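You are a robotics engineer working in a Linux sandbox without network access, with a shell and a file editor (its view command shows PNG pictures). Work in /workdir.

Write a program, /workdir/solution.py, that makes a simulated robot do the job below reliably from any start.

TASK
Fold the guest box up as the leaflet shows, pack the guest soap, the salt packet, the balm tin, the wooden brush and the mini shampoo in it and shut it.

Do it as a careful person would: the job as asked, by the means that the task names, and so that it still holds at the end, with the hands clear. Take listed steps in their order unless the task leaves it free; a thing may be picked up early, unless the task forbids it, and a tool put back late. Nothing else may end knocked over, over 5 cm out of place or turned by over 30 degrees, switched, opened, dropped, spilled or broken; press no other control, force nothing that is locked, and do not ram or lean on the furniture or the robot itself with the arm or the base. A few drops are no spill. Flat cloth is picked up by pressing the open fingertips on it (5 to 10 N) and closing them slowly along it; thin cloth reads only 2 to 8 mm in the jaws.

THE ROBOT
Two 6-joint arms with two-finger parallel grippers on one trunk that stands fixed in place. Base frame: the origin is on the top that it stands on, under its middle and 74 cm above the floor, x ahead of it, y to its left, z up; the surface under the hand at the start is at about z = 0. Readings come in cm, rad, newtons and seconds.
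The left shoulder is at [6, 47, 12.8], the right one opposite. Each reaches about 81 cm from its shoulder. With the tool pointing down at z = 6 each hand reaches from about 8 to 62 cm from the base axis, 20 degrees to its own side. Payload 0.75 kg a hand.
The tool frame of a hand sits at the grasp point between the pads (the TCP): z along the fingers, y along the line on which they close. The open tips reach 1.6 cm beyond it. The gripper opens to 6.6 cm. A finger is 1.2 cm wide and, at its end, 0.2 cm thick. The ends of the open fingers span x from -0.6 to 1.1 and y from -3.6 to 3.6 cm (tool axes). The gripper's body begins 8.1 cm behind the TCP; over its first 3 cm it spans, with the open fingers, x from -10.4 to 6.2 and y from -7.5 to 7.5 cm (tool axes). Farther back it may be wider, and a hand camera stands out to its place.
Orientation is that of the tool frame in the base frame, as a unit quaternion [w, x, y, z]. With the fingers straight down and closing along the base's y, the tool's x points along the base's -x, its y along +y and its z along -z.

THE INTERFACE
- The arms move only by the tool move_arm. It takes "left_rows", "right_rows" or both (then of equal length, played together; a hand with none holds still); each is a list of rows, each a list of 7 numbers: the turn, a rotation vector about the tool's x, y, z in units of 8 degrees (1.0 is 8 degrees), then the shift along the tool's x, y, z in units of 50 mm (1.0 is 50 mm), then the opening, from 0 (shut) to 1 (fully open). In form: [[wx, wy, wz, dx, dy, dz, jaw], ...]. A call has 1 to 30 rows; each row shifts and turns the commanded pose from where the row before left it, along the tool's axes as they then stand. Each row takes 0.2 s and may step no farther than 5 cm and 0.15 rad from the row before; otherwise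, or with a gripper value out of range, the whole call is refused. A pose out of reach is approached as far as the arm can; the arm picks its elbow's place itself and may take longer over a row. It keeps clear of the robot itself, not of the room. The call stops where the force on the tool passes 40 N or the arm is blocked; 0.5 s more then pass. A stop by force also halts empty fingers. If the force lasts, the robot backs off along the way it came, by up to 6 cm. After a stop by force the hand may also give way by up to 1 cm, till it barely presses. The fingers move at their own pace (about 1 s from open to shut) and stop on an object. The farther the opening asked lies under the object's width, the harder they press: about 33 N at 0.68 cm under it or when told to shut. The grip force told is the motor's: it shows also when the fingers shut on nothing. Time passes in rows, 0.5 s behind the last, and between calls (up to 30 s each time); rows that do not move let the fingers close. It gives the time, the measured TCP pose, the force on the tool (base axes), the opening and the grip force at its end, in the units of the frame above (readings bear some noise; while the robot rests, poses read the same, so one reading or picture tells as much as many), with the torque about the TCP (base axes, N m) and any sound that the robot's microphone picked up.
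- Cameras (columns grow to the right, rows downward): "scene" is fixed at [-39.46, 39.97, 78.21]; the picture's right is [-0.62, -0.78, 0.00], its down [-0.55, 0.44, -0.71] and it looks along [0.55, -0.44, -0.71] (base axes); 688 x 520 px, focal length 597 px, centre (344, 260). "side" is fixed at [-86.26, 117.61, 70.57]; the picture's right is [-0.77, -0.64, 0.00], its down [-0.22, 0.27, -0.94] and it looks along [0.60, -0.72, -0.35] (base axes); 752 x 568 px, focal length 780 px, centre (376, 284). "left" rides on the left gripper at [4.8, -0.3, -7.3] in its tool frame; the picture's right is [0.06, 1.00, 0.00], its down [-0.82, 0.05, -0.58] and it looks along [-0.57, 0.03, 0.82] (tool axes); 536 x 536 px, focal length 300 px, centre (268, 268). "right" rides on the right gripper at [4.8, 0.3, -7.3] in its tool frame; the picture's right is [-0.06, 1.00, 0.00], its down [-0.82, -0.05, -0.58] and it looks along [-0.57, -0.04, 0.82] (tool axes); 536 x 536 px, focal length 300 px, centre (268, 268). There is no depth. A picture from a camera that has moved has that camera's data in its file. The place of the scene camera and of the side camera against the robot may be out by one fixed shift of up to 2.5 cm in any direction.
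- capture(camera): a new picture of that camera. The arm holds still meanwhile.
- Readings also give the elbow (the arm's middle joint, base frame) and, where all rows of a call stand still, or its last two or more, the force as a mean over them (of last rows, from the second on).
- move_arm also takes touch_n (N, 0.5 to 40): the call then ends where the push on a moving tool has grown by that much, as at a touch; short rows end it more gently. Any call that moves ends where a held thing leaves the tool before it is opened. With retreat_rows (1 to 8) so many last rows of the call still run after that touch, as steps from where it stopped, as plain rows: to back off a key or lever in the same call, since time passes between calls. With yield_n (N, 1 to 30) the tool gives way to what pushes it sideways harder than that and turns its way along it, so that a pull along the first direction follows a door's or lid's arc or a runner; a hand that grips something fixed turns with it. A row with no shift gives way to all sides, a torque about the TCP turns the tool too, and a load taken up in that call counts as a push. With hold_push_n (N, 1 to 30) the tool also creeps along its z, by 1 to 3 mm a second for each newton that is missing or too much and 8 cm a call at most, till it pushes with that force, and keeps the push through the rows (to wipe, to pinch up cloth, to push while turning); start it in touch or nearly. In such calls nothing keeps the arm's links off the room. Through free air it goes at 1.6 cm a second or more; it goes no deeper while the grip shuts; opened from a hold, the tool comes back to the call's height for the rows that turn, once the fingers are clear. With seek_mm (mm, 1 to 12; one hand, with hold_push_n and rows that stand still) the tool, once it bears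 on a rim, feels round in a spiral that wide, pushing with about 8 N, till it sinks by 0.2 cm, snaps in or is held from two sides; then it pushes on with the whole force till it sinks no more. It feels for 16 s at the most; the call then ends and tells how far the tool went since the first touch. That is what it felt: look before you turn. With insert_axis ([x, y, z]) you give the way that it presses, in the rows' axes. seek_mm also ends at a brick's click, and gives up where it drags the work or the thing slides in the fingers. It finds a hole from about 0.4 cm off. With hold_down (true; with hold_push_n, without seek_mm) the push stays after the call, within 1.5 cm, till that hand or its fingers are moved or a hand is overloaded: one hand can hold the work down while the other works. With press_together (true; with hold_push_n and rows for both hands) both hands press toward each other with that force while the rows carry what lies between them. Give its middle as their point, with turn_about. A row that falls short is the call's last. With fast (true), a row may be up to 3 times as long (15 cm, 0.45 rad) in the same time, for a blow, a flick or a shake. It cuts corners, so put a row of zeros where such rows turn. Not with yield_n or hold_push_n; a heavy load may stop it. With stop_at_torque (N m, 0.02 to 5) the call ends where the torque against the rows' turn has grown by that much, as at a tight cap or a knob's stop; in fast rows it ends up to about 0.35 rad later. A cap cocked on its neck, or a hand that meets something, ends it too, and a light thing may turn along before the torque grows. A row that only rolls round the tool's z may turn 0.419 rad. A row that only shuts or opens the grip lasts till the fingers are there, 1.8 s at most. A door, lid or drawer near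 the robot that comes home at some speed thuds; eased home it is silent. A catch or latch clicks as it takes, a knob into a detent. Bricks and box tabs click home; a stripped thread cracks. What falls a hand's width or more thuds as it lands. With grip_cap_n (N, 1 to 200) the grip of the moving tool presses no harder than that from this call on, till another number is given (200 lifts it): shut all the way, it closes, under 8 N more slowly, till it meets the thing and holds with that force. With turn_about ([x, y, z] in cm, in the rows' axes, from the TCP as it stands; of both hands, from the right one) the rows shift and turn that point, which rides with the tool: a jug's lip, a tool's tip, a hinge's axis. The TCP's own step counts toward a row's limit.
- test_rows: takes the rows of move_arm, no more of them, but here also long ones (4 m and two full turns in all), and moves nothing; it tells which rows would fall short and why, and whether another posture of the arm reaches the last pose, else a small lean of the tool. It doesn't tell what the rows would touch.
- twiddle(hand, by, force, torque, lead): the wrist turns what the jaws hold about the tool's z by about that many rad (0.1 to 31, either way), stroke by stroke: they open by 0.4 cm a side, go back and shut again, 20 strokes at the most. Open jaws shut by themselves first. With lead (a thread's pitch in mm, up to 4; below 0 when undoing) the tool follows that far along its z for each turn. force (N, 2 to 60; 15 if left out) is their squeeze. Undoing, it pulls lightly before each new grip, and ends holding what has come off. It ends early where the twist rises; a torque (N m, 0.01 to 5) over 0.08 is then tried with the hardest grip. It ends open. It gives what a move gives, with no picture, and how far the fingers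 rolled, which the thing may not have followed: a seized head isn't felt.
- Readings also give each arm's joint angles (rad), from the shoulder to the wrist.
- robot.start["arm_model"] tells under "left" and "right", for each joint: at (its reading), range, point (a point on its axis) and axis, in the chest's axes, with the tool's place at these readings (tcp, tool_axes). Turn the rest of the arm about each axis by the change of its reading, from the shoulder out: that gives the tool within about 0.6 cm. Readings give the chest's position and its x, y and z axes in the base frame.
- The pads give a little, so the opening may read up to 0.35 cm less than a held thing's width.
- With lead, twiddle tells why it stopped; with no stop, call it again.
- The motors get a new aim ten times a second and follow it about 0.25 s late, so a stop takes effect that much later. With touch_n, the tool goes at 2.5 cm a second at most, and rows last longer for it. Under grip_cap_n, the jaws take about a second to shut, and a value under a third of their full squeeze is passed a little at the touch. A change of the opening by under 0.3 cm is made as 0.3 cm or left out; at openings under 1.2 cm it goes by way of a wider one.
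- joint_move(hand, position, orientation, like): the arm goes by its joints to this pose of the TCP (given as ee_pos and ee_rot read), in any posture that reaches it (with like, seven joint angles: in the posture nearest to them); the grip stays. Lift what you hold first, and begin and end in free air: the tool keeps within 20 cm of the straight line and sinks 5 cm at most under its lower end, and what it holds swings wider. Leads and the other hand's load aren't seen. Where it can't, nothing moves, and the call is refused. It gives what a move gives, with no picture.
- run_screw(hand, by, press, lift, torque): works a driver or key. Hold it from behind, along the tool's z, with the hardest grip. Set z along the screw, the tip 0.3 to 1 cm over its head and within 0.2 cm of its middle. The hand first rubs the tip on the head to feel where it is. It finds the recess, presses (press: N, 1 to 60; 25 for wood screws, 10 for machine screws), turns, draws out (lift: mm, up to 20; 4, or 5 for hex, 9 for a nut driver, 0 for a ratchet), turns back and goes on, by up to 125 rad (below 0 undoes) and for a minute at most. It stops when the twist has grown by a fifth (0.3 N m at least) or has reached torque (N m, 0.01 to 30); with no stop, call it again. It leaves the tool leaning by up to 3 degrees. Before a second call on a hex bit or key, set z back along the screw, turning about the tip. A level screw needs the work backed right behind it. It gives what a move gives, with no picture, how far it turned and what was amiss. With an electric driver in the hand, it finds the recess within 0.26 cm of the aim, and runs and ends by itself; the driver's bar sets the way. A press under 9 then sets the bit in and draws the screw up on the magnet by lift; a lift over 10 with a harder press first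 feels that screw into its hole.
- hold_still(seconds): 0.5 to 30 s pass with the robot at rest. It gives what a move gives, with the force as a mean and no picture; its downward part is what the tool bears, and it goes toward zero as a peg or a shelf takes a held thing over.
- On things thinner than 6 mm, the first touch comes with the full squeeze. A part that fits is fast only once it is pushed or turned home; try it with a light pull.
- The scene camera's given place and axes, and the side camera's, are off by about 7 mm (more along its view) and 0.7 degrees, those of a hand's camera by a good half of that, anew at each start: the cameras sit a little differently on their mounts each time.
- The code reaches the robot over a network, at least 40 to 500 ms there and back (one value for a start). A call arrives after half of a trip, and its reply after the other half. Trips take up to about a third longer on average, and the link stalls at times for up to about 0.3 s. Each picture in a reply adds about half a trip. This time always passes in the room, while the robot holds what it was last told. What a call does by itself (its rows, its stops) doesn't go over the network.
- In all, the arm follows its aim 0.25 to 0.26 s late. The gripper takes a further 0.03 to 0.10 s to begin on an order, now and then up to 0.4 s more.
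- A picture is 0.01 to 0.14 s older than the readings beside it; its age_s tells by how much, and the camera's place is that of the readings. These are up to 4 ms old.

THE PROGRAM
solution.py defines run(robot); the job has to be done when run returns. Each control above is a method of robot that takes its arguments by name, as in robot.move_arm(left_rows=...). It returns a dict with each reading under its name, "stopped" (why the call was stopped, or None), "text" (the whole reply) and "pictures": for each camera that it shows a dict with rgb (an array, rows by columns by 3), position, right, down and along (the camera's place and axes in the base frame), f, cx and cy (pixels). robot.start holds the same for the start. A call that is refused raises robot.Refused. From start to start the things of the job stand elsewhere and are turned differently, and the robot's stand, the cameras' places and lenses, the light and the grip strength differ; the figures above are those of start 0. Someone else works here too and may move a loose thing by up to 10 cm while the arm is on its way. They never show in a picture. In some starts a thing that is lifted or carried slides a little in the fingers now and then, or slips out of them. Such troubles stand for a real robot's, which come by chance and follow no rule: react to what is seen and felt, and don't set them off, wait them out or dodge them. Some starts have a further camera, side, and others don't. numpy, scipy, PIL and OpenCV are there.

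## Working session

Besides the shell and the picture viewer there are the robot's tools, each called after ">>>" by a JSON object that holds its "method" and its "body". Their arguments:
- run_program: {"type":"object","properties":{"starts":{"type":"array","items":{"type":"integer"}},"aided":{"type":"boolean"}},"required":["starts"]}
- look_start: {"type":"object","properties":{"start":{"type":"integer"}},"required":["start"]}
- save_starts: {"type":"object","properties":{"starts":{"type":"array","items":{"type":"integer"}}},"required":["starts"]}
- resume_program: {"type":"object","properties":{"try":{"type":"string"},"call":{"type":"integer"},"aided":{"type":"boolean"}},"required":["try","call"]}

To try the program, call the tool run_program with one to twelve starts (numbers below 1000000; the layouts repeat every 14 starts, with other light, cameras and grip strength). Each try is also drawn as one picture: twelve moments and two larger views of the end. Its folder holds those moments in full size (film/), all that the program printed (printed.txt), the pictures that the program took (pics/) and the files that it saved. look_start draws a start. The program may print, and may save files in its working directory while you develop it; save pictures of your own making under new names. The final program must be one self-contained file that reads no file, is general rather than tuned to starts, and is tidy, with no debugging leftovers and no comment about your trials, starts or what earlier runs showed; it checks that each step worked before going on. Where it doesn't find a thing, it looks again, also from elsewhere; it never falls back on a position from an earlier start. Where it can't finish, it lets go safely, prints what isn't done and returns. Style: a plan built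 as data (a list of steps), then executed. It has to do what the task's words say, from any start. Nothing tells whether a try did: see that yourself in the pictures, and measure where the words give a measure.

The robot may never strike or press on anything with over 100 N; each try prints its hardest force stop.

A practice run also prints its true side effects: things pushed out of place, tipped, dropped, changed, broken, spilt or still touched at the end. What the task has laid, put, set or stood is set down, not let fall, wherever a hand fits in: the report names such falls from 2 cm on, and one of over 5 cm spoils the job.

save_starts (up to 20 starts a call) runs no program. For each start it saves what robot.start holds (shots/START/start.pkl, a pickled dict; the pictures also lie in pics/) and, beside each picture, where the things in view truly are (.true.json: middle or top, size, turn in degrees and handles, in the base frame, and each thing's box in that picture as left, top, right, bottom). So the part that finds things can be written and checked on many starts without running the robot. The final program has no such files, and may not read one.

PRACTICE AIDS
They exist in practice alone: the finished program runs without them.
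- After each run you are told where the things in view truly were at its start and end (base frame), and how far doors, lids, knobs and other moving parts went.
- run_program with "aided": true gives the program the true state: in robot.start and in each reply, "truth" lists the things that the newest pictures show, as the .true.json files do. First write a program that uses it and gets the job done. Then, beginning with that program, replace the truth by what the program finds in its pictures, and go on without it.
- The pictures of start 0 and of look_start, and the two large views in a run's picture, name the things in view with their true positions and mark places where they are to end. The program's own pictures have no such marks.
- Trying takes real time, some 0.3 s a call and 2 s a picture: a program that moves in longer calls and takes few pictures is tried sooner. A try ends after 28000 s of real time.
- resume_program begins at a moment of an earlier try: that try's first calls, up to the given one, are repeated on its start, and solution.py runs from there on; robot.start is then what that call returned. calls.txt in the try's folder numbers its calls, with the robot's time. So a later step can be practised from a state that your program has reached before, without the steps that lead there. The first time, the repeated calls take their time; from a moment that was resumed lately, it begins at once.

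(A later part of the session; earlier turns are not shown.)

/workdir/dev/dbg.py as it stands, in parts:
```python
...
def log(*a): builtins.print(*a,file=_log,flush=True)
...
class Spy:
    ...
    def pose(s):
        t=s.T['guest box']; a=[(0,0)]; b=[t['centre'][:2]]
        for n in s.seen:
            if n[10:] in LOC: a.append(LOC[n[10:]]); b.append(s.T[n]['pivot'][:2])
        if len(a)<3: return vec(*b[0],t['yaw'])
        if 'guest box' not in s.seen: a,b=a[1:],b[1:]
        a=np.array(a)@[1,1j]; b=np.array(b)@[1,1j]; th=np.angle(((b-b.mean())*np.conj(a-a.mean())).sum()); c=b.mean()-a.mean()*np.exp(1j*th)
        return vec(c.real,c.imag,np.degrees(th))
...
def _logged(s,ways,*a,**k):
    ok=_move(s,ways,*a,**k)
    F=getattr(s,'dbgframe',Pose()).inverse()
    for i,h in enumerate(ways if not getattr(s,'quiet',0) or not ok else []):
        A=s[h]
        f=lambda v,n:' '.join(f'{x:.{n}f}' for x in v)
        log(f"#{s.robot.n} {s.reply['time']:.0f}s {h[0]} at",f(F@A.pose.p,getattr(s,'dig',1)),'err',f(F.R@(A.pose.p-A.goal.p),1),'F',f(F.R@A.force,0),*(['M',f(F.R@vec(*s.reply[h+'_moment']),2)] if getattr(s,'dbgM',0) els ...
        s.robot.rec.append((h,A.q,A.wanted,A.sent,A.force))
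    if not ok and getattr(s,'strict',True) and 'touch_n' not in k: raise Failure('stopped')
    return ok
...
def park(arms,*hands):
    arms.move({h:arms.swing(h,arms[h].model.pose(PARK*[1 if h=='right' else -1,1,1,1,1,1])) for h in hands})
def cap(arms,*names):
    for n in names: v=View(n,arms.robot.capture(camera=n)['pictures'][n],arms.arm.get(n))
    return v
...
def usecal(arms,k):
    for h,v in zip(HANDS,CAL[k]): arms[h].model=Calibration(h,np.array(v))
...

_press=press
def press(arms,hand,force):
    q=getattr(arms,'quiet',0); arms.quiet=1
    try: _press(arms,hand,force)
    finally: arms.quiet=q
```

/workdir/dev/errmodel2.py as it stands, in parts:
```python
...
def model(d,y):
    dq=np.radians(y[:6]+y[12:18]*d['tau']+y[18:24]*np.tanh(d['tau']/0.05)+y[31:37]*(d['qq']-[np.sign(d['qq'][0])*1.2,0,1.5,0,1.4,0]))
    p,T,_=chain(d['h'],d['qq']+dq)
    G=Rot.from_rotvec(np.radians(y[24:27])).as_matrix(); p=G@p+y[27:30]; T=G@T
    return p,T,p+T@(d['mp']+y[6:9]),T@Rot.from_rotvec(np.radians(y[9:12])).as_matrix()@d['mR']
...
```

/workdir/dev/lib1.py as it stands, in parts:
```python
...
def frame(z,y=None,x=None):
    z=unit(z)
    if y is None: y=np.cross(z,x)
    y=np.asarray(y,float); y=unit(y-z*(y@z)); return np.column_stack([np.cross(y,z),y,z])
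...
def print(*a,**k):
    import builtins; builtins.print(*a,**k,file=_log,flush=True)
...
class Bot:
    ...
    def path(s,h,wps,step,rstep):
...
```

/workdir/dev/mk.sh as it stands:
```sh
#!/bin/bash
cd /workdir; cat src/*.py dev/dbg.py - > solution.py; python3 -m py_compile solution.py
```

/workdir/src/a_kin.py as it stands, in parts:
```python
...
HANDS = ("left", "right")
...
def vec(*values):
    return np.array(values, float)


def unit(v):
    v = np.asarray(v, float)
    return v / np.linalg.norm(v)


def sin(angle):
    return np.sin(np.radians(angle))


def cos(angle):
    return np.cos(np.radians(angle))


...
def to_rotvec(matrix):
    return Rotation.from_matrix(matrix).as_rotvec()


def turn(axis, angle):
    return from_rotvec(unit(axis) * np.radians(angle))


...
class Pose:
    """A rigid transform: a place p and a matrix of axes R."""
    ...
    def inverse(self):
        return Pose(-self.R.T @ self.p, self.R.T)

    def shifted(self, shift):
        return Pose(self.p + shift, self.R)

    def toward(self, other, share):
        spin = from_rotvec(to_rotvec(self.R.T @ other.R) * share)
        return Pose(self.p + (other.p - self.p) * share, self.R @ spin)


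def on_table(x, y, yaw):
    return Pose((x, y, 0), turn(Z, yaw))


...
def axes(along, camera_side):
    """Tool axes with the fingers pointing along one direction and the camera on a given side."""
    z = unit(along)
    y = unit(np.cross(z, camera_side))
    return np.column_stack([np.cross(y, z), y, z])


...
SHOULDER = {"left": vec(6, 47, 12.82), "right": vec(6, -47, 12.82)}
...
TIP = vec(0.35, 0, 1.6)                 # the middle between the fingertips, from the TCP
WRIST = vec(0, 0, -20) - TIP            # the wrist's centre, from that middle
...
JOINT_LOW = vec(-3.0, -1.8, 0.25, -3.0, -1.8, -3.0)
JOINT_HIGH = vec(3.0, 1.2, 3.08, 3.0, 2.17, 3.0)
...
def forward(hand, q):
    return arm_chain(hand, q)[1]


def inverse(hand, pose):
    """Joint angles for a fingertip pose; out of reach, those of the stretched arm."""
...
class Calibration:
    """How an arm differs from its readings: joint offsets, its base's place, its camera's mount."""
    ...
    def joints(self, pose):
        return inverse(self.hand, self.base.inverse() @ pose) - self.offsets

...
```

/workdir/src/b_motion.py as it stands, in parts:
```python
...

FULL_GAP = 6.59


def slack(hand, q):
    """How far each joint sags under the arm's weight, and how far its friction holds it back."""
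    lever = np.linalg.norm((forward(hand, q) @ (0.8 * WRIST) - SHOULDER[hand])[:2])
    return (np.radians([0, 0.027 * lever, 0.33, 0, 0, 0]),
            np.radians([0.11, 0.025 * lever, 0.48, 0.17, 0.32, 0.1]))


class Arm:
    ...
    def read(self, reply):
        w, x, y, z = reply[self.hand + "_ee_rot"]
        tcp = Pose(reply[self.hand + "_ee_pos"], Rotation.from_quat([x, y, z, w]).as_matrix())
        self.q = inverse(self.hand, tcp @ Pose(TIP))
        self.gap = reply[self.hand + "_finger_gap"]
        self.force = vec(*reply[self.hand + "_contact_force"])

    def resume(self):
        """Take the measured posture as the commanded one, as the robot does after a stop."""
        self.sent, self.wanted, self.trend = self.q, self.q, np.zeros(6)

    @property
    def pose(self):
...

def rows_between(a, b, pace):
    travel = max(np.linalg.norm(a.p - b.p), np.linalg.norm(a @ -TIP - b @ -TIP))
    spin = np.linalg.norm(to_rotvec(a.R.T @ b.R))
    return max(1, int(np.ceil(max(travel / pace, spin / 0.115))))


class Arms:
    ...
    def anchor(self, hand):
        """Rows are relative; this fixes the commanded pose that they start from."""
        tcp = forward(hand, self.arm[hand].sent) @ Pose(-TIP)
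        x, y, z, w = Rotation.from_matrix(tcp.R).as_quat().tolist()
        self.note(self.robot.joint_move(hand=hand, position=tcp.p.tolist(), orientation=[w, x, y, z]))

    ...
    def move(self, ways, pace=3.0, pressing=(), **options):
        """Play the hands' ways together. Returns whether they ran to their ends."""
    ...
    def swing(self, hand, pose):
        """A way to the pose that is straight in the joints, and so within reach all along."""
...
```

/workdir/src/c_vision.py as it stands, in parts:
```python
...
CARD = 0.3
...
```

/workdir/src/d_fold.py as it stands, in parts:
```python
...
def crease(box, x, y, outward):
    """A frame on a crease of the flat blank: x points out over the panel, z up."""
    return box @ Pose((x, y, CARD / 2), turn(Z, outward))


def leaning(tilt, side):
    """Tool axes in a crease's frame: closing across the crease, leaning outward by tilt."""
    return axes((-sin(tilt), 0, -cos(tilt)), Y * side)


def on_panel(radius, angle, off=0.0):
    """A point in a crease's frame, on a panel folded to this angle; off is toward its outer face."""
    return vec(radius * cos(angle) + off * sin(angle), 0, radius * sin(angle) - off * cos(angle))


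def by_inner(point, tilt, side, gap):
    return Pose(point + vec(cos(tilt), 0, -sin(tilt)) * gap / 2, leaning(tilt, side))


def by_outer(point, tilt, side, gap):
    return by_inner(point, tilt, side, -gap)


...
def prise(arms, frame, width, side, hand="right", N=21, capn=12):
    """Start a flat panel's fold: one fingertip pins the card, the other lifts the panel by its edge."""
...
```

```bash
cd /workdir && cut -c1-200 runs/030_start0/log.txt
```

```text
#3 87s r at 7.0 -17.7 0.3 err 0.1 -0.1 -0.0 F 1 1 0 gap 6.59 0 | 6.9 -17.6 -6 
#7 92s r at 6.6 -22.4 0.2 err 0.1 0.1 0.0 F 1 4 1 gap 6.59 0 | 6.7 -19.0 -5 
#8 93s r at 6.5 -22.5 4.2 err 0.0 0.0 -0.0 F 1 0 -3 gap 6.59 0 | 6.7 -19.0 -5 
#9 96s r at 2.4 -0.1 0.1 err -0.1 -0.1 0.0 F -0 0 1 gap 6.59 0 | 6.7 -19.0 -5 
#11 98s r at 2.3 -0.1 -0.1 err -0.1 -0.1 0.0 F -0 -2 9 gap 5.91 7 | 6.9 -19.0 -5 
#13 105s r at 2.4 -0.1 -0.1 err -0.1 -0.1 0.3 F -2 -6 22 gap 5.91 10 | 6.9 -19.0 -5 
#14 108s r at 0.6 0.2 1.9 err 0.0 0.2 0.0 F 1 -2 3 gap 4.62 0 | 6.3 -18.7 -5 
#15 111s r at 1.2 0.1 3.9 err -0.1 0.1 0.0 F 0 -1 -2 gap 6.59 0 | 6.1 -18.6 -6 
#16 114s r at 3.5 0.0 1.2 err 0.0 0.0 -0.1 F -0 0 1 gap 3.59 0 | 6.1 -18.6 -6 
#17 116s r at 1.4 0.0 3.0 err -0.0 0.0 -0.1 F 2 1 -1 gap 0.0 26 | 6.1 -18.6 -6 
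#18 120s r at -2.7 0.2 2.2 err -0.1 0.2 0.1 F 1 -2 2 gap 0.0 26 | 6.1 -18.6 -6 
#19 125s r at 0.7 -0.1 8.4 err 0.1 -0.1 0.1 F -1 0 -1 gap 3.0 0 | 6.1 -18.6 -6 
#20 128s r at 2.4 0.0 0.1 err -0.1 0.0 0.1 F -0 0 1 gap 6.59 0 | 6.1 -18.6 -6 
#22 130s r at 2.4 0.0 -0.1 err -0.1 0.0 0.0 F -1 0 8 gap 5.91 7 | 6.1 -18.6 -6 
#25 138s r at 2.4 0.0 -0.1 err -0.1 0.0 0.5 F -3 5 25 gap 5.91 10 | 6.1 -18.6 -6 
#26 141s r at 0.8 -0.1 1.9 err 0.3 -0.1 0.2 F 2 -0 8 gap 4.65 0 | 6.4 -18.5 -6 LS=4
#27 144s r at 1.3 -0.1 3.6 err 0.0 -0.1 -0.1 F 0 1 -2 gap 6.59 0 | 6.9 -18.4 -5 LS=4
#28 147s r at 3.5 0.0 1.3 err 0.0 0.0 -0.1 F 1 -0 1 gap 3.59 0 | 6.9 -18.4 -5 LS=4
#29 150s r at 1.5 0.2 3.0 err 0.0 0.2 -0.1 F 2 -3 -1 gap 0.0 26 | 6.9 -18.4 -5 LS=4
#30 153s r at -2.5 -0.1 2.2 err 0.1 -0.1 -0.0 F 1 2 2 gap 0.0 26 | 6.9 -18.4 -5 LS=4
#31 158s r at 0.7 -0.0 8.2 err 0.1 -0.0 -0.2 F -0 1 -2 gap 3.0 0 | 6.9 -18.4 -5 LS=4
#32 cap scene | 6.9 -18.4 -5 LS=4
#33 163s l at 7.5 27.0 0.6 err 0.0 -0.0 -0.0 F 1 0 2 gap 0.0 26 | 6.9 -18.4 -5 LS=4
#34 164s l at 7.5 26.9 0.6 err 0.1 -1.3 1.9 F -3 -4 23 gap 0.0 26 | 6.9 -18.4 -5 LS=4
#35 167s r at -14.3 -12.2 3.2 err -0.0 -0.1 0.0 F -1 1 1 gap 1.99 0 | 6.9 -18.4 -5 LS=4
#36 168s r at -10.6 -12.1 3.1 err 0.0 -0.1 -0.1 F -2 3 -1 gap 5.07 0 | 6.9 -18.4 -5 LS=4
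#37 170s r at -9.9 -8.7 3.3 err -0.0 0.2 0.1 F 1 -2 0 gap 6.54 0 | 6.9 -18.4 -5 LS=4
#38 172s r at -8.9 -5.8 3.3 err -0.1 0.1 0.1 F 0 -3 -0 gap 2.11 0 | 6.9 -18.3 -5 LS=4
#39 173s r at -9.7 -5.6 3.2 err -0.1 0.1 -0.0 F 1 -3 -1 gap 0.0 26 | 6.9 -18.3 -5 LS=4
#40 176s r at -10.1 -10.9 9.0 err -0.2 0.1 -0.0 F 0 1 -1 gap 6.5 0 | 6.9 -18.3 -5 LS=4
#41 180s r at 14.3 -12.0 3.3 err 0.0 0.0 0.1 F -0 1 1 gap 2.01 0 | 6.9 -18.3 -5 
#42 181s r at 10.6 -12.1 3.2 err -0.1 -0.1 0.0 F 2 3 -1 gap 5.09 0 | 6.9 -18.3 -5 
#43 183s r at 9.9 -8.7 3.3 err 0.0 0.1 0.1 F 0 -2 0 gap 6.54 0 | 6.9 -18.3 -5 
#44 184s r at 8.9 -5.7 3.3 err 0.0 0.3 0.1 F -1 -3 -0 gap 2.11 0 | 6.9 -18.3 -5 
#45 186s r at 9.6 -5.5 3.3 err -0.0 0.2 0.1 F -2 -2 -0 gap 0.0 26 | 6.9 -18.3 -5 
#46 189s r at 9.8 -11.0 9.0 err -0.0 0.1 -0.0 F -0 0 -2 gap 6.55 0 | 6.9 -18.3 -5 
#47 192s r at 14.2 12.1 3.2 err -0.0 0.1 0.0 F 1 1 1 gap 1.98 0 | 6.9 -18.3 -5 
#48 194s r at 10.7 12.1 3.1 err 0.0 0.0 -0.1 F 0 4 -1 gap 5.15 0 | 6.9 -18.3 -5 
#49 196s r at 9.8 8.9 3.2 err -0.1 0.1 -0.0 F 0 4 -1 gap 6.5 0 | 6.9 -18.2 -5 
#50 197s r at 8.8 6.0 3.2 err -0.1 0.1 -0.0 F 1 3 -0 gap 2.07 0 | 6.9 -18.2 -5 
#51 199s r at 9.5 5.8 3.2 err -0.1 0.2 -0.0 F -0 3 -1 gap 0.0 26 | 6.9 -18.2 -5 
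#52 201s r at 9.9 11.0 9.1 err 0.1 0.0 0.1 F 0 -0 -1 gap 6.54 0 | 6.9 -18.2 -5 
   !! ["right hand out of reach, approached as far as the arm can: row 7 (row 7: the arm would meet the robot's body; short by 0.6 cm and 0.017 rad)"]
#53 204s r at -6.4 13.9 8.6 err 0.0 0.0 0.0 F -0 4 0 gap 1.98 0 | 6.9 -18.2 -5 LS=4
FAIL stopped
```

```bash
cd /workdir && cat > dev/plot.py <<'EOF'
import cv2,numpy as np
COL=[(200,60,0),(0,0,220),(0,150,0),(160,0,160),(0,140,200),(90,90,90)]
def plot(series,w=520,h=400,title='',lines=False):
    im=np.full((h,w,3),255,np.uint8); P=np.concatenate([np.c_[x,y] for x,y in series]); lo,hi=P.min(0),P.max(0); pad=(hi-lo)*0.04+1e-9; lo=lo-pad; hi=hi+pad
    f=lambda p:(int(40+(p[0]-lo[0])/(hi[0]-lo[0])*(w-50)),int(h-20-(p[1]-lo[1])/(hi[1]-lo[1])*(h-40)))
    for a in (0,1):
        s=10**np.floor(np.log10((hi-lo)[a]/4)); s*=[1,2,5][int((hi-lo)[a]/s>9)+int((hi-lo)[a]/s>20)]
        for v in np.arange(np.ceil(lo[a]/s)*s,hi[a],s):
            p,q=lo.copy(),hi.copy(); p[a]=q[a]=v; cv2.line(im,f(p),f(q),(220,220,220)); cv2.putText(im,f'{v:.3g}' if abs(v)>1e-9 else '0',(f(p)[0]-10,h-5) if a==0 else (2,f(p)[1]+4),0,0.38,(0,0,0))
    for (x,y),c in zip(series,COL*5):
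        pts=[f(p) for p in zip(x,y)]
        for p in pts: cv2.circle(im,p,2,c,-1)
        if lines: cv2.polylines(im,[np.array(pts)],False,c)
    cv2.putText(im,title,(50,14),0,0.45,(0,0,0)); return im
EOF
cat > tmp/e.py <<'EOF'
import sys,pickle,glob; sys.path.insert(0,'dev')
exec(open('src/a_kin.py').read()); exec(open('src/b_motion.py').read())
from plot import *
R=[r for f in sorted(glob.glob('runs/02[4-9]_start0/rec.pkl')+glob.glob('runs/030*/rec.pkl')) for r in pickle.load(open(f,'rb')) if r[0]=='right']
D=[]
for h,q,w,s,F in R:
    J=np.array([(forward(h,q+e*1e-5).p-forward(h,q).p)/1e-5 for e in np.eye(6)])/100
    lever=np.linalg.norm((forward(h, q) @ (0.8 * WRIST) - SHOULDER[h])[:2])
    D.append([*np.degrees(s-q),*(-J@F),lever])
D=np.array(D); a=D[:,12]<38
cv2.imwrite('tmp/a.png',np.hstack([plot([(D[a,j],D[a,6+j]),(D[~a,j],D[~a,6+j])],title=f'joint {j}: torque vs sent-q') for j in (1,2)]))
EOF
python3 tmp/e.py
```

```text
(no output)
```

View /workdir/tmp/a.png

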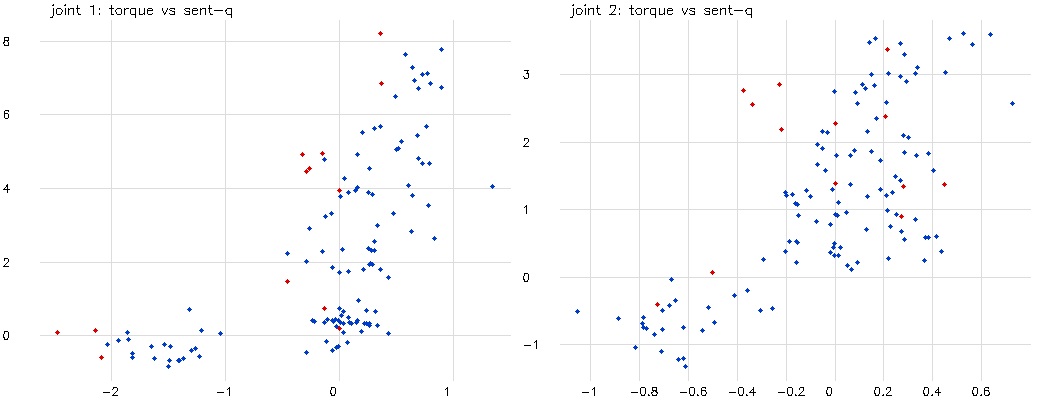

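```bash
cd /workdir && python3 - <<'EOF'
s=open('dev/dbg.py').read()
s=s.replace("        s.robot.rec.append((h,A.q,A.wanted,A.sent,A.force))\n","    for h in ways: A=s[h]; s.robot.rec.append((h,A.q,A.wanted,A.sent,A.force,vec(*s.reply[h+'_moment'])))\n")
open('dev/dbg.py','w').write(s)
EOF
dev/mk.sh <<'EOF'
KP=vec(43,265,227,78,37,10.4)
def row(self,q,jaw,pressing):
    sag, friction = slack(self.hand, q)
    J=np.array([(forward(self.hand,q+e*1e-5).p-forward(self.hand,q).p)/1e-3 for e in np.eye(6)])
    if not pressing: self.trend = np.clip(self.trend + (q - self.wanted) / np.radians(0.1), -1, 1)
    else: self.trend=self.trend*0
    before = forward(self.hand, self.sent) @ Pose(-TIP)
    self.wanted, self.sent, self.jaw = q, q - sag + friction * self.trend+J@self.load/KP, jaw
    step = before.inverse() @ forward(self.hand, self.sent) @ Pose(-TIP)
    return [float(v) for v in (*np.degrees(to_rotvec(step.R)) / 8, *step.p / 5, min(1, jaw / FULL_GAP))]
Arm.row=row; Arm.load=vec(0,0,0)
def experiment(arms,spy):
    usecal(arms,0); arms.quiet=1; A=arms['right']; arms.strict=False
    for h in HANDS: arms.anchor(h)
    for p in (vec(8,-19,0.12),vec(14,0,0.12)):
        P=Pose(p,axes(-Z,-Y)); A.load=Z*0
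        arms.move({'right':[0.0]+arms.swing('right',P.shifted(Z*4))+[P.shifted(Z),P.shifted(Z*0.2)]})
        out=[]
        for n in (0,3,6,9,12,16,20,24,28,32,28,24,20,16,12,9,6,3,0,-3,-6,-9,-12,0,10,20):
            A.load=-Z*n
            if not arms.move({'right':[P,None]},pressing=['right']): return
            out.append(f"{n}:{A.force[2]:.0f}({A.force[1]:.0f}) z{A.pose.p[2]:.2f}")
        log(' '.join(out))
        for mode in (['right'],[]):
          out=[]
          for t in (5,10,15,20,30,20,10,0,-10,-20,-30,0):
            if not arms.move({'right':[Pose(p+Z*0.2*abs(sin(t)),turn(Y,t)@P.R)]},pressing=mode): return
            out.append(f"t{t}:{A.force[2]:.0f}({A.force[0]:.0f},{A.force[1]:.0f})")
          for d in (-1,-2,-4,-3,-2,0):
            if not arms.move({'right':[P.shifted(Y*d)]},pressing=mode,pace=1): return
            out.append(f"d{d}:{A.force[2]:.0f}({A.force[1]:.0f})")
          log(mode,' '.join(out))
        A.load=Z*0; arms.move({'right':[P.shifted(Z*5)]})
EOF
```

```text
(no output)
```

>>> {"method": "resume_program", "body": {"try": "007_start0", "call": 25, "aided": false}}

```text
start 0: the program ran to its end; ended at 133 s after 46 calls; force stops 1, the hardest at 40 N; side effects: none; picture: runs/031_start0/film.png
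truly, at the start (base frame, cm): guest box middle [6.9, -17.6, 0.2], turned -6.0 degrees; guest soap middle [36.8, -44.6, 1.1], turned 117.0 degrees; guest box inside top [6.9, -17.5, 0.3], turned -6.0 degrees; salt packet middle [38.5, 27.4, 1.1], turned -124.0 degrees; balm tin middle [25.6, -33.0, 1.0], turned 54.0 degrees; wooden brush middle [4.0, 30.7, 1.1], turned 99.0 degrees; mini shampoo middle [23.2, 28.4, 1.1], turned -113.0 degrees; guest box leaflet middle [38.9, -0.6, 13.3], turned -77.0 degrees; guest box right lid wing middle [20.5, 4.6, 0.2], turned to 0.0 degrees (shut 90.0, open 0.0); guest box right side middle [19.2, -18.9, 0.2], turned to 0.0 degrees (shut 90.0, open 0.0); guest box right front ear middle [18.0, -30.6, 0.2], turned to -0.0 degrees (shut 90.0, open 0.0); guest box right back ear middle [20.3, -7.2, 0.2], turned to 0.0 degrees (shut 90.0, open 0.0); guest box lid flap middle [10.3, 16.2, 0.2], turned to 0.0 degrees (shut 90.0, open 0.0); guest box lid middle [9.2, 5.4, 0.2], turned to 0.0 degrees (shut 90.0, open 0.0); pocket tissue pack middle [54.0, 37.0, 5.3], turned -98.0 degrees; guest box front wall middle [5.7, -29.4, 0.2], turned to -0.0 degrees (shut 90.0, open 0.0)
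truly, at the end (base frame, cm): guest box middle [6.7, -20.7, 0.2], turned -6.0 degrees; guest soap middle [36.8, -44.6, 1.1], turned 117.0 degrees; guest box inside top [6.7, -20.5, 0.3], turned -6.0 degrees; salt packet middle [38.5, 27.4, 1.1], turned -124.0 degrees; balm tin middle [25.6, -33.0, 1.0], turned 54.0 degrees; wooden brush middle [4.0, 30.7, 1.1], turned 99.0 degrees; mini shampoo middle [23.2, 28.4, 1.1], turned -113.0 degrees; guest box front wall middle [5.5, -32.4, 0.2], turned to 0.1 degrees (shut 90.0, open 0.0); guest box right side middle [19.0, -22.0, 0.2], turned to 0.3 degrees (shut 90.0, open 0.0); guest box back wall middle [8.0, -8.9, 0.2], turned to -0.0 degrees (shut 90.0, open 0.0); guest box wall top middle [5.1, -35.4, 0.2], turned to -0.0 degrees (shut 90.0, open 0.0); guest box left side middle [-5.5, -19.4, 0.2], turned to 0.1 degrees (shut 90.0, open 0.0); guest box right front ear middle [17.7, -33.7, 0.2], turned to 0.0 degrees (shut 90.0, open 0.0); guest box inner wall middle [4.8, -38.3, 0.2], turned to -0.0 degrees (shut 90.0, open 0.0); guest box right back ear middle [20.2, -10.3, 0.2], turned to 0.2 degrees (shut 90.0, open 0.0); guest box left front ear middle [-6.8, -31.0, 0.2], turned to 0.0 degrees (shut 90.0, open 0.0)
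truly, parts that move: guest box right lid wing turns from 90 (shut) to 0 (open) degrees: 0 at the start, 0 to 0 on the way, 0 at the end; guest box right side turns from 90 (shut) to 0 (open) degrees: 0 at the start, 0 to 0.3 on the way, 0.3 at the end; guest box right front ear turns from 90 (shut) to 0 (open) degrees: -0 at the start, -0 to -0 on the way, 0 at the end; guest box right back ear turns from 90 (shut) to 0 (open) degrees: 0 at the start, 0 to 0.2 on the way, 0.2 at the end; guest box lid flap turns from 90 (shut) to 0 (open) degrees: 0 at the start, 0 to 0 on the way, 0 at the end; guest box lid turns from 90 (shut) to 0 (open) degrees: 0 at the start, 0 to 0 on the way, 0 at the end; guest box front wall turns from 90 (shut) to 0 (open) degrees: -0 at the start, -0 to 0.2 on the way, 0.1 at the end; guest box wall top turns from 90 (shut) to 0 (open) degrees: -0 at the start, -0 to -0 on the way, -0 at the end
```

```bash
cd /workdir && cat runs/031_start0/log.txt
```

```text
0:1(-2) z0.24 3:0(-1) z0.24 6:4(-2) z0.23 9:9(-0) z0.23 12:16(-0) z0.23 16:17(0) z0.23 20:21(3) z0.23 24:24(2) z0.22 28:27(2) z0.22 32:37(0) z0.23 28:30(2) z0.23 24:25(2) z0.23 20:19(1) z0.23 16:14(0) z0.23 12:11(1) z0.23 9:4(-0) z0.23 6:3(-2) z0.24 3:3(-1) z0.24 0:0(-2) z0.25 -3:-1(-2) z0.25 -6:-0(-2) z0.29 -9:-1(-0) z0.34 -12:-2(-1) z0.43 0:0(1) z0.33 10:11(1) z0.22 20:20(2) z0.22
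   !! ['stopped in row 2 (right hand): the force on the tool passed its limit at 40 N (the readings are from after the stop); the commanded pose is now the measured one']
#46 133s r at 7.9 -22.2 0.2 err 0.0 0.0 0.0 F 0 -1 -0 gap 0.0 0 
```

```bash
cd /workdir && python3 - <<'EOF'
s=open('src/b_motion.py').read()
s=s.replace('''FULL_GAP = 6.59
''','''FULL_GAP = 6.59
JOINT_STIFFNESS = vec(43, 265, 227, 78, 37, 10.4) * 100     # N cm per rad
''')
s=s.replace('''        self.sent, self.wanted, self.trend = self.q, self.q, np.zeros(6)
''','''        self.sent, self.wanted, self.trend = self.q, self.q, np.zeros(6)
        self.load, self.load_point = np.zeros(3), np.zeros(3)
''')
i=s.index('    def row('); j=s.index('def rows_between')
s=s[:i]+'''    def row(self, q, jaw, resting):
        """The row that leads to q. Each joint is sent on by what sag, friction and the load take away."""
        sag, friction = slack(self.hand, q)
        self.trend = np.clip(self.trend + (q - self.wanted) / np.radians(0.1), -1, 1) * (not resting)
        point = forward(self.hand, q) @ self.load_point
        levers = np.array([forward(self.hand, q + 1e-5 * e) @ self.load_point - point for e in np.eye(6)]) / 1e-5
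        before = forward(self.hand, self.sent) @ Pose(-TIP)
        self.wanted, self.jaw = q, jaw
        self.sent = q - sag + friction * self.trend + levers @ self.load / JOINT_STIFFNESS
        step = before.inverse() @ forward(self.hand, self.sent) @ Pose(-TIP)
        return [float(v) for v in (*np.degrees(to_rotvec(step.R)) / 8, *step.p / 5, min(1, jaw / FULL_GAP))]


'''+s[j:]
open('src/b_motion.py','w').write(s)
EOF
dev/mk.sh <<'EOF'
def experiment(arms,spy):
    usecal(arms,0); arms.quiet=1; A=arms['right']
    for h in HANDS: arms.anchor(h)
    for x,y,t,g in ((7,-18,0,0),(7,-18,0,6.59),(7,-18,-2,6.59),(7,-18,2,6.59),(7,-18,-6,6.59),(7,-18,6,6.59),(7,-23,0,0),(13,-18,0,0),(13,-23,0,0),(19,-23,0,0),(24,-23,0,0),(-5,-20,0,0),(7,-30,0,0),(14,0,0,0),(7,-18,0,0)):
        P=Pose((x,y,0.1+abs(sin(t))*g/2-0.3*(x==24)),turn(Y,t)@axes(-Z,-Y)); A.load=Z*0
        arms.move({'right':[g]+arms.swing('right',P.shifted(Z*4))+[None,None,None,None,P.shifted(Z),P.shifted(Z*0.2)]})
        out=[]
        for n in (8,20):
            A.load=-Z*n
            arms.move({'right':[P,None]},pressing=['right'])
            out.append(f"{n}: F{A.force.round()} My {arms.reply['right_moment'][1]} z{A.pose.p[2]:.2f} tilt {-np.degrees(A.pose.R[0,2]):.1f}")
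        log(x,y,t,g,' '.join(out))
        A.load=Z*0; arms.move({'right':[P.shifted(Z*4)]})
EOF
```

```text
(no output)
```

>>> {"method": "resume_program", "body": {"try": "007_start0", "call": 25, "aided": true}}

```text
start 0: the program ran to its end; ended at 170 s after 58 calls; force stops 0; side effects: guest box lid is still touched; picture: runs/032_start0/film.png
truly, at the start (base frame, cm): guest box middle [6.9, -17.6, 0.2], turned -6.0 degrees; guest soap middle [36.8, -44.6, 1.1], turned 117.0 degrees; guest box inside top [6.9, -17.5, 0.3], turned -6.0 degrees; salt packet middle [38.5, 27.4, 1.1], turned -124.0 degrees; balm tin middle [25.6, -33.0, 1.0], turned 54.0 degrees; wooden brush middle [4.0, 30.7, 1.1], turned 99.0 degrees; mini shampoo middle [23.2, 28.4, 1.1], turned -113.0 degrees; guest box leaflet middle [38.9, -0.6, 13.3], turned -77.0 degrees; guest box right lid wing middle [20.5, 4.6, 0.2], turned to 0.0 degrees (shut 90.0, open 0.0); guest box right side middle [19.2, -18.9, 0.2], turned to 0.0 degrees (shut 90.0, open 0.0); guest box right front ear middle [18.0, -30.6, 0.2], turned to -0.0 degrees (shut 90.0, open 0.0); guest box right back ear middle [20.3, -7.2, 0.2], turned to 0.0 degrees (shut 90.0, open 0.0); guest box lid flap middle [10.3, 16.2, 0.2], turned to 0.0 degrees (shut 90.0, open 0.0); guest box lid middle [9.2, 5.4, 0.2], turned to 0.0 degrees (shut 90.0, open 0.0); pocket tissue pack middle [54.0, 37.0, 5.3], turned -98.0 degrees; guest box front wall middle [5.7, -29.4, 0.2], turned to -0.0 degrees (shut 90.0, open 0.0)
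truly, at the end (base frame, cm): guest box middle [6.7, -18.5, 0.2], turned -6.0 degrees; guest soap middle [36.8, -44.6, 1.1], turned 117.0 degrees; guest box inside top [6.8, -18.4, 0.3], turned -6.0 degrees; salt packet middle [38.5, 27.4, 1.1], turned -124.0 degrees; balm tin middle [25.6, -33.0, 1.0], turned 54.0 degrees; wooden brush middle [4.0, 30.7, 1.1], turned 99.0 degrees; mini shampoo middle [23.2, 28.4, 1.1], turned -113.0 degrees; guest box lid middle [9.1, 4.5, 0.2], turned to 0.1 degrees (shut 90.0, open 0.0); guest box right lid wing middle [20.4, 3.6, 0.2], turned to 0.1 degrees (shut 90.0, open 0.0); guest box back wall middle [8.0, -6.8, 0.2], turned to -0.1 degrees (shut 90.0, open 0.0); guest box right back ear middle [20.2, -8.1, 0.2], turned to 0.1 degrees (shut 90.0, open 0.0); guest box lid flap middle [10.2, 15.3, 0.2], turned to 0.0 degrees (shut 90.0, open 0.0); guest box left lid wing middle [-2.1, 6.0, 0.2], turned to 0.0 degrees (shut 90.0, open 0.0); guest box left back ear middle [-4.3, -5.6, 0.2], turned to 0.1 degrees (shut 90.0, open 0.0); guest box right side middle [19.0, -19.8, 0.2], turned to 0.0 degrees (shut 90.0, open 0.0); guest box leaflet middle [38.9, -0.6, 13.3], turned -77.0 degrees
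truly, parts that move: guest box right lid wing turns from 90 (shut) to 0 (open) degrees: 0 at the start, 0 to 0.1 on the way, 0.1 at the end; guest box right side turns from 90 (shut) to 0 (open) degrees: 0 at the start, -0.1 to 0 on the way, 0 at the end; guest box right front ear turns from 90 (shut) to 0 (open) degrees: -0 at the start, -0 to 0.1 on the way, 0.1 at the end; guest box right back ear turns from 90 (shut) to 0 (open) degrees: 0 at the start, 0 to 0.1 on the way, 0.1 at the end; guest box lid flap turns from 90 (shut) to 0 (open) degrees: 0 at the start, 0 to 0 on the way, 0 at the end; guest box lid turns from 90 (shut) to 0 (open) degrees: 0 at the start, 0 to 0.1 on the way, 0.1 at the end; guest box front wall turns from 90 (shut) to 0 (open) degrees: -0 at the start, -0 to -0 on the way, -0 at the end; guest box wall top turns from 90 (shut) to 0 (open) degrees: -0 at the start, -0 to 0.2 on the way, 0.2 at the end
```

```bash
cd /workdir && cat runs/032_start0/log.txt
```

```text
7 -18 0 0 8: F[-1. -1. 13.] My 0.04 z0.23 tilt -0.2 20: F[ 1.  0. 24.] My 0.01 z0.22 tilt -0.2
7 -18 0 6.59 8: F[-0.  1.  1.] My 0.01 z0.27 tilt -0.1 20: F[-2.  1. 22.] My -0.39 z0.21 tilt 0.0
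7 -18 -2 6.59 8: F[0. 0. 9.] My 0.29 z0.36 tilt -2.1 20: F[ 2.  2. 20.] My 0.64 z0.35 tilt -1.9
7 -18 2 6.59 8: F[-0.  0.  1.] My -0.02 z0.41 tilt 2.0 20: F[ 0.  3. 20.] My -0.69 z0.32 tilt 2.0
7 -18 -6 6.59 8: F[-1. -0.  8.] My 0.28 z0.57 tilt -5.9 20: F[ 1.  0. 23.] My 0.69 z0.55 tilt -5.8
7 -18 6 6.59 8: F[ 1. -0.  1.] My 0.03 z0.60 tilt 5.8 20: F[ 1.  2. 17.] My -0.5 z0.57 tilt 5.8
7 -23 0 0 8: F[-0. -2.  8.] My -0.02 z0.23 tilt -0.4 20: F[ 2.  2. 19.] My 0.0 z0.22 tilt -0.4
13 -18 0 0 8: F[-0. -0.  2.] My 0.0 z0.30 tilt 0.1 20: F[ 1.  4. 19.] My 0.07 z0.22 tilt 0.1
13 -23 0 0 8: F[1. 0. 3.] My 0.04 z0.22 tilt -0.2 20: F[ 2.  2. 20.] My 0.03 z0.20 tilt -0.3
19 -23 0 0 8: F[1. 1. 3.] My 0.03 z0.24 tilt -0.0 20: F[ 1.  2. 18.] My 0.02 z0.22 tilt -0.2
24 -23 0 0 8: F[ 1. -1.  6.] My 0.06 z-0.04 tilt -0.0 20: F[ 2.  0. 20.] My 0.06 z-0.05 tilt -0.1
-5 -20 0 0 8: F[-0.  0.  2.] My -0.04 z0.26 tilt 0.1 20: F[-2.  3. 19.] My 0.0 z0.22 tilt 0.2
7 -30 0 0 8: F[-0.  0.  2.] My 0.05 z0.27 tilt -0.1 20: F[ 4.  3. 19.] My 0.0 z0.22 tilt -0.1
14 0 0 0 8: F[-1. -3.  8.] My 0.05 z0.23 tilt 0.1 20: F[ 1. -0. 21.] My 0.04 z0.23 tilt 0.1
Traceback (most recent call last):
  File "solution.py", line 645, in run
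    try: experiment(arms,arms.robot)
         ~~~~~~~~~~^^^^^^^^^^^^^^^^^
  File "solution.py", line 680, in experiment
    A.load=Z*0; arms.move({'right':[P.shifted(Z*4)]})
                ~~~~~~~~~^^^^^^^^^^^^^^^^^^^^^^^^^^^^
  File "solution.py", line 607, in _logged
    ok=_move(s,ways,*a,**k)
  File "solution.py", line 276, in move
    self.note(self.robot.move_arm(**rows, **options))
              ~~~~~~~~~~~~~~~~~~~^^^^^^^^^^^^^^^^^^^
  File "solution.py", line 597, in call
    r=getattr(s.r,name)(**kw); s.n+=1; s.note(r)
Refused: row 1 steps farther than a row can; nothing moved
```

```bash
cd /workdir && cat > tmp/e.py <<'EOF'
import sys,pickle,glob; sys.path.insert(0,'dev')
exec(open('src/a_kin.py').read()); exec(open('src/b_motion.py').read())
np.set_printoptions(precision=1,suppress=True,linewidth=200)
R=pickle.load(open('runs/031_start0/rec.pkl','rb'))
for a,b in zip(R[25:],R[26:]): print(np.degrees(b[2]-a[2]),b[4],np.degrees(b[1]-b[2]))
EOF
python3 tmp/e.py
```

```text
[ 0. -0.  0.  0. -0.  0.] [ 2.   2.5 20. ] [-0.1 -0.3  0.1  0.1 -0.2 -0.3]
[-3.7  0.4 -0.4  6.8  0.9 -8.4] [-0.4  3.8 12.2] [ 0.2 -0.6  0.5 -0.2 -0.9 -0.2]
[-3.6  0.8 -0.5  6.3  1.6 -7.9] [ 0.4  0.4 14.9] [ 0.3 -0.9  0.9 -0.2 -1.5  0.1]
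[-3.5  1.2 -0.7  5.7  2.2 -7.2] [-0.8 -0.8 16.4] [ 0.4 -1.   1.  -0.1 -1.7  0.1]
[-3.3  1.6 -0.8  5.   2.7 -6.4] [-2.7 -2.8 17.8] [ 0.4 -1.   0.9 -0.1 -1.7  0.3]
[ -5.9   4.2  -2.    8.    6.3 -10.6] [-4.2 -6.4 23. ] [ 0.4 -1.2  1.  -0.1 -1.7  0.1]
[ 5.9 -4.2  2.  -8.  -6.3 10.6] [-0.6 -3.  25.3] [-0.3  0.   0.   0.6 -0.  -0.3]
[  6.8  -2.9   1.5 -10.7  -4.9  13.6] [-0.9  0.3 20.8] [-0.3 -0.1  0.1  0.7 -0.1 -0.3]
[  7.3  -1.3   0.9 -13.1  -2.5  16.3] [ 0.4  2.6 22.2] [-0.2 -0.2  0.   0.3 -0.2  0.2]
[  7.5   0.4   0.3 -13.7   0.7  17. ] [ 1.3  1.4 15.4] [-0.5 -0.5  0.4  0.5 -0.9 -0.4]
[  7.2   2.1  -0.3 -12.1   3.5  15.5] [ 3.1 -1.2 17.3] [-0.6 -0.7  0.5  0.6 -1.2 -0.5]
[ 6.5  3.6 -0.9 -9.4  5.5 12.7] [ 5.9 -7.7 26.1] [-0.7 -1.   0.6  0.4 -1.6 -0.5]
[-21.1  -6.1   0.9  35.3  -9.8 -45.1] [ 0.7  5.2 21.8] [ 0.4 -0.4  0.2 -0.7 -0.5  0.2]
[-0.2 -1.6  2.1 -0.  -0.5 -0.2] [ 0.4  9.3 17.2] [ 0.3  0.1 -0.5 -0.2 -0.8  0.3]
[-0.2 -1.6  2.  -0.  -0.4 -0.2] [ 0.6  9.6 15.5] [ 0.2  0.1 -0.4  0.1 -0.6  0.2]
[-0.4 -3.3  4.  -0.  -0.7 -0.4] [0.4 8.3 6.7] [ 0.3  0.3 -0.6  0.2 -0.4  0.3]
[ 0.2  1.7 -2.   0.   0.3  0.2] [-0.7 -9.3 24.5] [ 0.1 -1.1  1.   0.2 -0.   0.1]
[-0.  -0.3  0.   0.4  0.8 -0. ] [ 0.3 -0.9 -0.3] [0. 0. 0. 0. 0. 0.]
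```

```bash
cd /workdir && cat > src/b_motion.py <<'EOF'
# ---------------------------------------------------------------- motion

class Failure(Exception):
    """A step did not work."""


FULL_GAP = 6.59
JOINT_STIFFNESS = vec(43, 265, 227, 78, 37, 10.4) * 100     # N cm per rad
WAIT = ()


class Load:
    """A force that the hand is to exert, at a point given in the fingertip frame."""

    def __init__(self, force=(0, 0, 0), point=(0, 0, 0)):
        self.force, self.point = vec(*force), vec(*point)

    def deflection(self, hand, q):
        here = forward(hand, q) @ self.point
        levers = np.array([forward(hand, q + 1e-5 * e) @ self.point - here for e in np.eye(6)]) / 1e-5
        return levers @ self.force / JOINT_STIFFNESS


UNLOAD = Load()


def slack(hand, q, loaded):
    """How far each joint sags under the arm's weight, and how far its friction holds it back."""
    lever = np.linalg.norm((forward(hand, q) @ (0.8 * WRIST) - SHOULDER[hand])[:2])
    return (np.radians([0, 0.027 * lever, 0.33, 0, 0, 0]),
            np.radians([0.11, 0.4 if loaded else 0.025 * lever, 0.48, 0.17, 0.32, 0.1]))


def tcp_at(hand, q):
    return forward(hand, q) @ Pose(-TIP)


def rows_between(a, b, pace, spin=0.115):
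    travel = max(np.linalg.norm(a.p - b.p), np.linalg.norm(a @ -TIP - b @ -TIP))
    return max(1, int(np.ceil(max(travel / pace, np.linalg.norm(to_rotvec(a.R.T @ b.R)) / spin))))


class Arm:
    def __init__(self, hand, reply):
        self.hand = hand
        self.model = Calibration(hand)
        self.read(reply)
        self.jaw = self.gap
        self.resume()

    def read(self, reply):
        w, x, y, z = reply[self.hand + "_ee_rot"]
        tcp = Pose(reply[self.hand + "_ee_pos"], Rotation.from_quat([x, y, z, w]).as_matrix())
        self.q = inverse(self.hand, tcp @ Pose(TIP))
        self.gap = reply[self.hand + "_finger_gap"]
        self.force = vec(*reply[self.hand + "_contact_force"])

    def resume(self):
        """Take the measured posture as the commanded one, as the robot does after a stop."""
        self.sent, self.wanted, self.trend, self.load = self.q, self.q, np.zeros(6), UNLOAD

    @property
    def pose(self):
        return self.model.pose(self.q)

    @property
    def goal(self):
        return self.model.pose(self.wanted)

    def reaches(self, pose, margin=0.0):
        q = self.model.joints(pose)
        return bool(np.all(q > JOINT_LOW + margin) and np.all(q < JOINT_HIGH - margin))

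    def rows_to(self, q, jaw, load):
        """The rows that lead to q. Each joint is sent on by what sag, friction and the load take away."""
        sag, friction = slack(self.hand, q, load is not UNLOAD)
        if load is not self.load and q is self.wanted:
            self.trend = np.zeros(6)
        self.trend = np.clip(self.trend + (q - self.wanted) / np.radians(0.1), -1, 1)
        before = tcp_at(self.hand, self.sent)
        self.wanted, self.jaw, self.load = q, jaw, load
        self.sent = q - sag + friction * self.trend + load.deflection(self.hand, q)
        after = tcp_at(self.hand, self.sent)
        poses = [before.toward(after, s) for s in np.linspace(0, 1, rows_between(before, after, 4.8, 0.145) + 1)]
        steps = [a.inverse() @ b for a, b in zip(poses, poses[1:])]
        return [np.r_[np.degrees(to_rotvec(step.R)) / 8, step.p / 5, np.clip(jaw / FULL_GAP, 0, 1)].tolist()
                for step in steps]

    def track(self, way, pace):
        """A way lists poses, jaw openings, loads, or tuples of these. Gives (joints, jaw, load) for each row."""
        pose, q, jaw, load, track = self.goal, self.wanted, self.jaw, self.load, []
        for station in way:
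            postures = [q]
            for part in station if isinstance(station, tuple) else (station,):
                if isinstance(part, Load):
                    load = part
                elif isinstance(part, Pose):
                    between = [pose.toward(part, s) for s in np.linspace(0, 1, rows_between(pose, part, pace) + 1)[1:]]
                    if not all(map(self.reaches, between)):
                        raise Failure(f"the {self.hand} hand cannot reach {part.p.round(1)} {self.model.joints(part).round(2)}")
                    pose, postures = part, [self.model.joints(p) for p in between]
                else:
                    jaw = part
            track += [(posture, jaw, load) for posture in postures]
            q = postures[-1]
        return track

    def swing(self, pose):
        """A way to the pose that is straight in the joints, and so within reach all along."""
        start, end = self.wanted, self.model.joints(pose)
        fine = [self.model.pose(start + (end - start) * s) for s in np.linspace(0, 1, 121)]
        way = [fine[0]]
        for here, ahead in zip(fine[1:], fine[2:]):
            if rows_between(way[-1], ahead, 3.0) > 1:
                way.append(here)
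        return way[1:] + [pose]


class Arms:
    """Both arms, moved by true fingertip poses."""

    def __init__(self, robot):
        self.robot = robot
        self.arm = {hand: Arm(hand, robot.start) for hand in HANDS}
        self.reply = robot.start

    def __getitem__(self, hand):
        return self.arm[hand]

    def note(self, reply):
        self.reply = reply
        for arm in self.arm.values():
            arm.read(reply)

    def anchor(self, hand):
        """Rows are relative; this fixes the commanded pose that they start from."""
        tcp = tcp_at(hand, self.arm[hand].sent)
        x, y, z, w = Rotation.from_matrix(tcp.R).as_quat().tolist()
        self.note(self.robot.joint_move(hand=hand, position=tcp.p.tolist(), orientation=[w, x, y, z]))

    def move(self, ways, pace=3.0, **options):
        """Play the hands' ways together. Returns whether they ran to their ends."""
        tracks = {hand: self.arm[hand].track(way, pace) for hand, way in ways.items()}
        rows = {hand: [row for state in track for row in self.arm[hand].rows_to(*state)] for hand, track in tracks.items()}
        length = max(map(len, rows.values()))
        for own in rows.values():
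            own += [[0.0] * 6 + own[-1][6:]] * (length - len(own))
        for first in range(0, length, 30):
            self.note(self.robot.move_arm(**{hand + "_rows": own[first:first + 30] for hand, own in rows.items()}, **options))
            if self.reply["stopped"] or "out of reach" in self.reply["text"]:
                for hand in ways:
                    self.arm[hand].resume()
                return False
        return True


EOF
python3 - <<'EOF'
s=open('/workdir/src/d_fold.py').read()
s=s[:s.index('def press')]+'''def prise(arms, frame, width, side, hand="right", N=21, capn=12, P=5):
    """Start a flat panel's fold: one fingertip pins the card, the other lifts the panel by its edge."""
    arm = arms[hand]
    opening = min(FULL_GAP, width + 1.3)
    down = frame @ by_outer(vec(width + 0.45, 0, -0.2), 2.4, side, opening)
    arms.move({hand: [opening] + arm.swing(down.shifted(Z * 7)) + [down.shifted(Z), down, Load(-9 * Z), WAIT]})
    arms.move({hand: [opening - 0.9, WAIT, WAIT]})
    gap, held = arm.gap, frame.inverse() @ arm.pose
    pin = held.p - X * gap / 2 + Z * 0.12
    inner = arm.pose.R.T @ frame.R @ (-X * gap / 2)
    push = frame.R @ vec(-P, 0, -N)
    arms.move({hand: [frame @ by_inner(pin, 2.4, side, gap), Load(push, inner / 2), width - 0.8, WAIT]}, grip_cap_n=capn)
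    way = [frame @ by_inner(pin - Z * 0.2 * sin(tilt), tilt, side, gap) for tilt in range(-2, -47, -4)]
    arms.move({hand: [(way[0], Load(push, inner))] + way[1:]})
    lifted = arm.gap > width - 0.6
    clear = way[5]
    arms.move({hand: way[:4:-1] + [(clear.shifted(Z * 0.5), FULL_GAP, UNLOAD), clear.shifted(Z * 1.3), clear.shifted(Z * 3)]},
              grip_cap_n=200)
    return lifted


def fold_over(arms, frame, width, side, hand="right", upto=140, flat=False):
    """Take a started panel and turn it well over its crease, so that it springs back about upright."""
    radius = width - 1.9
    def pinch(angle, tilt):
        return frame @ Pose(on_panel(radius, angle), leaning(tilt, side))
    def tip(angle, tilt, gap):
        return frame @ by_outer(on_panel(radius, angle, CARD / 2), tilt, side, gap), gap
    fork = frame @ Pose(on_panel(radius + 0.3, 28, 0.45), leaning(25, side))
    arms.move({hand: [(fork.shifted(Z * 2.2), 3.6), WAIT, WAIT, fork]}, pace=1.0)
    arms.move({hand: [1.6, WAIT, (pinch(40, 25), 0.0), pinch(53, 25), pinch(65, 25), WAIT]})
    if arms[hand].gap < 0.1:
        raise Failure("the fingers missed the panel")
    arms.move({hand: [pinch(angle, 90 - angle) for angle in range(70, upto + 1, 5)]})
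    if not flat:
        arms.move({hand: [pinch(angle, 90 - angle) for angle in range(upto - 5, 79, -5)]
                   + [3.0, WAIT, WAIT, pinch(80, 10).shifted(Z * 5)]})
        return
    arms.move({hand: [tip(143, -46, 0.7), tip(146, -41, 1.3), tip(148, -35, 1.7), tip(150, -29, 2.1),
                      tip(151, -23, 2.5), tip(152, -17, 2.9), tip(153, -11, 3.3), tip(155, -5, 3.7), tip(158, 1, 3.7)]})
    arms.move({hand: [tip(163, 7, 3.7), tip(168, 10, 3.7), tip(173, 10, 3.7), tip(178, 10, 3.7), Load(-15 * Z)]})
    arms.move({hand: [UNLOAD] + [tip(angle, 10, 3.7) for angle in range(170, 119, -10)]})
    away = frame @ Pose(vec(-1.2, 0, 4), leaning(0, side))
    arms.move({hand: [(away, FULL_GAP), WAIT, away.shifted(Z * 4)]}, pace=1.0)


def drag(arms, start, end, spot, hand="right", N=11):
    """Slide the flat blank under two pressing fingertips."""
    arm = arms[hand]
    point = on_table(*start) @ vec(*spot, 0.23)
    first = Pose(point, axes(-Z, SHOULDER[hand] - point))
    arms.move({hand: [FULL_GAP] + arm.swing(first.shifted(Z * 7)) + [first.shifted(Z), first, Load(-N * Z), WAIT]})
    grip = on_table(*start).inverse() @ first
    poses = [on_table(*(start + (end - start) * s)) @ grip for s in np.linspace(0, 1, 11)]
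    arms.move({hand: [(b, Load(N * (0.35 * unit(b.p - a.p) - Z))) for a, b in zip(poses, poses[1:])]}, pace=1.2)
    arms.move({hand: [Load(-4 * Z), UNLOAD, arm.goal.shifted(Z * 4)]})


def hold(arms, point, hand="left", back=Y, N=20):
    touch = Pose(point + Z * 0.3, axes(-0.7 * unit(back) - Z, back))
    arms.move({hand: [0.0] + arms[hand].swing(touch.shifted(Z * 8)) + [touch.shifted(Z), touch, Load(-N / 2 * Z), Load(-N * Z)]})


def fold_ear(arms, box, sx, sy, lean=0, hand="right"):
    """Push a side's ear round with one finger, then squeeze it flat against the side."""
    R = box.R @ axes((0, sin(lean), -cos(lean)), -Y)
    def at(inner, outer, v, z=3.2):
        p = vec(sx * (9.64 + (inner + outer) / 2), sy * (8.83 + v) + 2 * sin(lean), z)
        return Pose(box @ p, R), outer - inner
    arms.move({hand: [2.0] + arms[hand].swing(at(3.6, 5.6, 3.2, 9)[0]) + [at(3.6, 5.6, 3.2)]})
    arms.move({hand: [at(2, 4, 3.2), at(0.5, 3.6, 3.3), at(-0.5, 3.6, 3.3), at(-1.5, 3.6, 3.2)]}, pace=1.0)
    arms.move({hand: [at(-2.4, 3.6, 2.5), at(-3, 3.5, 1.5), at(-3, 3.5, 0)]}, pace=1.0)
    arms.move({hand: [at(-3, 2.5, -0.6), at(-3, 1.5, -1.2), at(-2.8, 0.7, -1.8), at(-2.4, 0.4, -2.4), at(-1.8, 0.3, -2.9)]}, pace=1.0)
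    arms.move({hand: [at(-1.1, 0.3, -3.1), at(0, 0, -3.2), WAIT, WAIT]}, pace=1.0)
    arms.move({hand: [at(-1.2, 0.4, -3.1), at(-2.3, 0.5, -2.5), at(-3, 0.7, -1.5), at(-3, 1.5, -0.5), at(-3, 2.5, 0.7), at(-3, 3.5, 2), at(-3, 3.5, 2.2, 9)]}, pace=1.5)


'''
open('/workdir/src/d_fold.py','w').write(s)
s=open('/workdir/dev/dbg.py').read()
s=s[:s.index('\n_press=press')]+'\n'
s=s.replace('arms.swing(h,','arms[h].swing(')
open('/workdir/dev/dbg.py','w').write(s)
EOF
dev/mk.sh <<'EOF'
def experiment(arms,spy):
    usecal(arms,0)
    for h in HANDS: arms.anchor(h)
    drag(arms,spy.pose(),vec(6.5,-23.5,0),(0,0))
    for s,side in ((1,-1),(-1,1)):
        for op in (prise,fold_over):
          for k in range(3):
            F=crease(on_table(*spy.pose()),9.64*s,0,0 if s>0 else 180); arms.dbgframe=F
            if op(arms,F,5.31,side)!=False: break
    cap(arms,'scene')
    arms.dbgframe=B=on_table(*spy.pose())
    hold(arms,B@vec(7.5,28,CARD))
    for sx,sy,lean in ((-1,-1,0),(1,-1,0),(1,1,0),(-1,1,25)):
        arms.dbgframe=B=on_table(*spy.pose())
        fold_ear(arms,B,sx,sy,lean)
    cap(arms,'scene')
EOF
```

```text
(no output)
```

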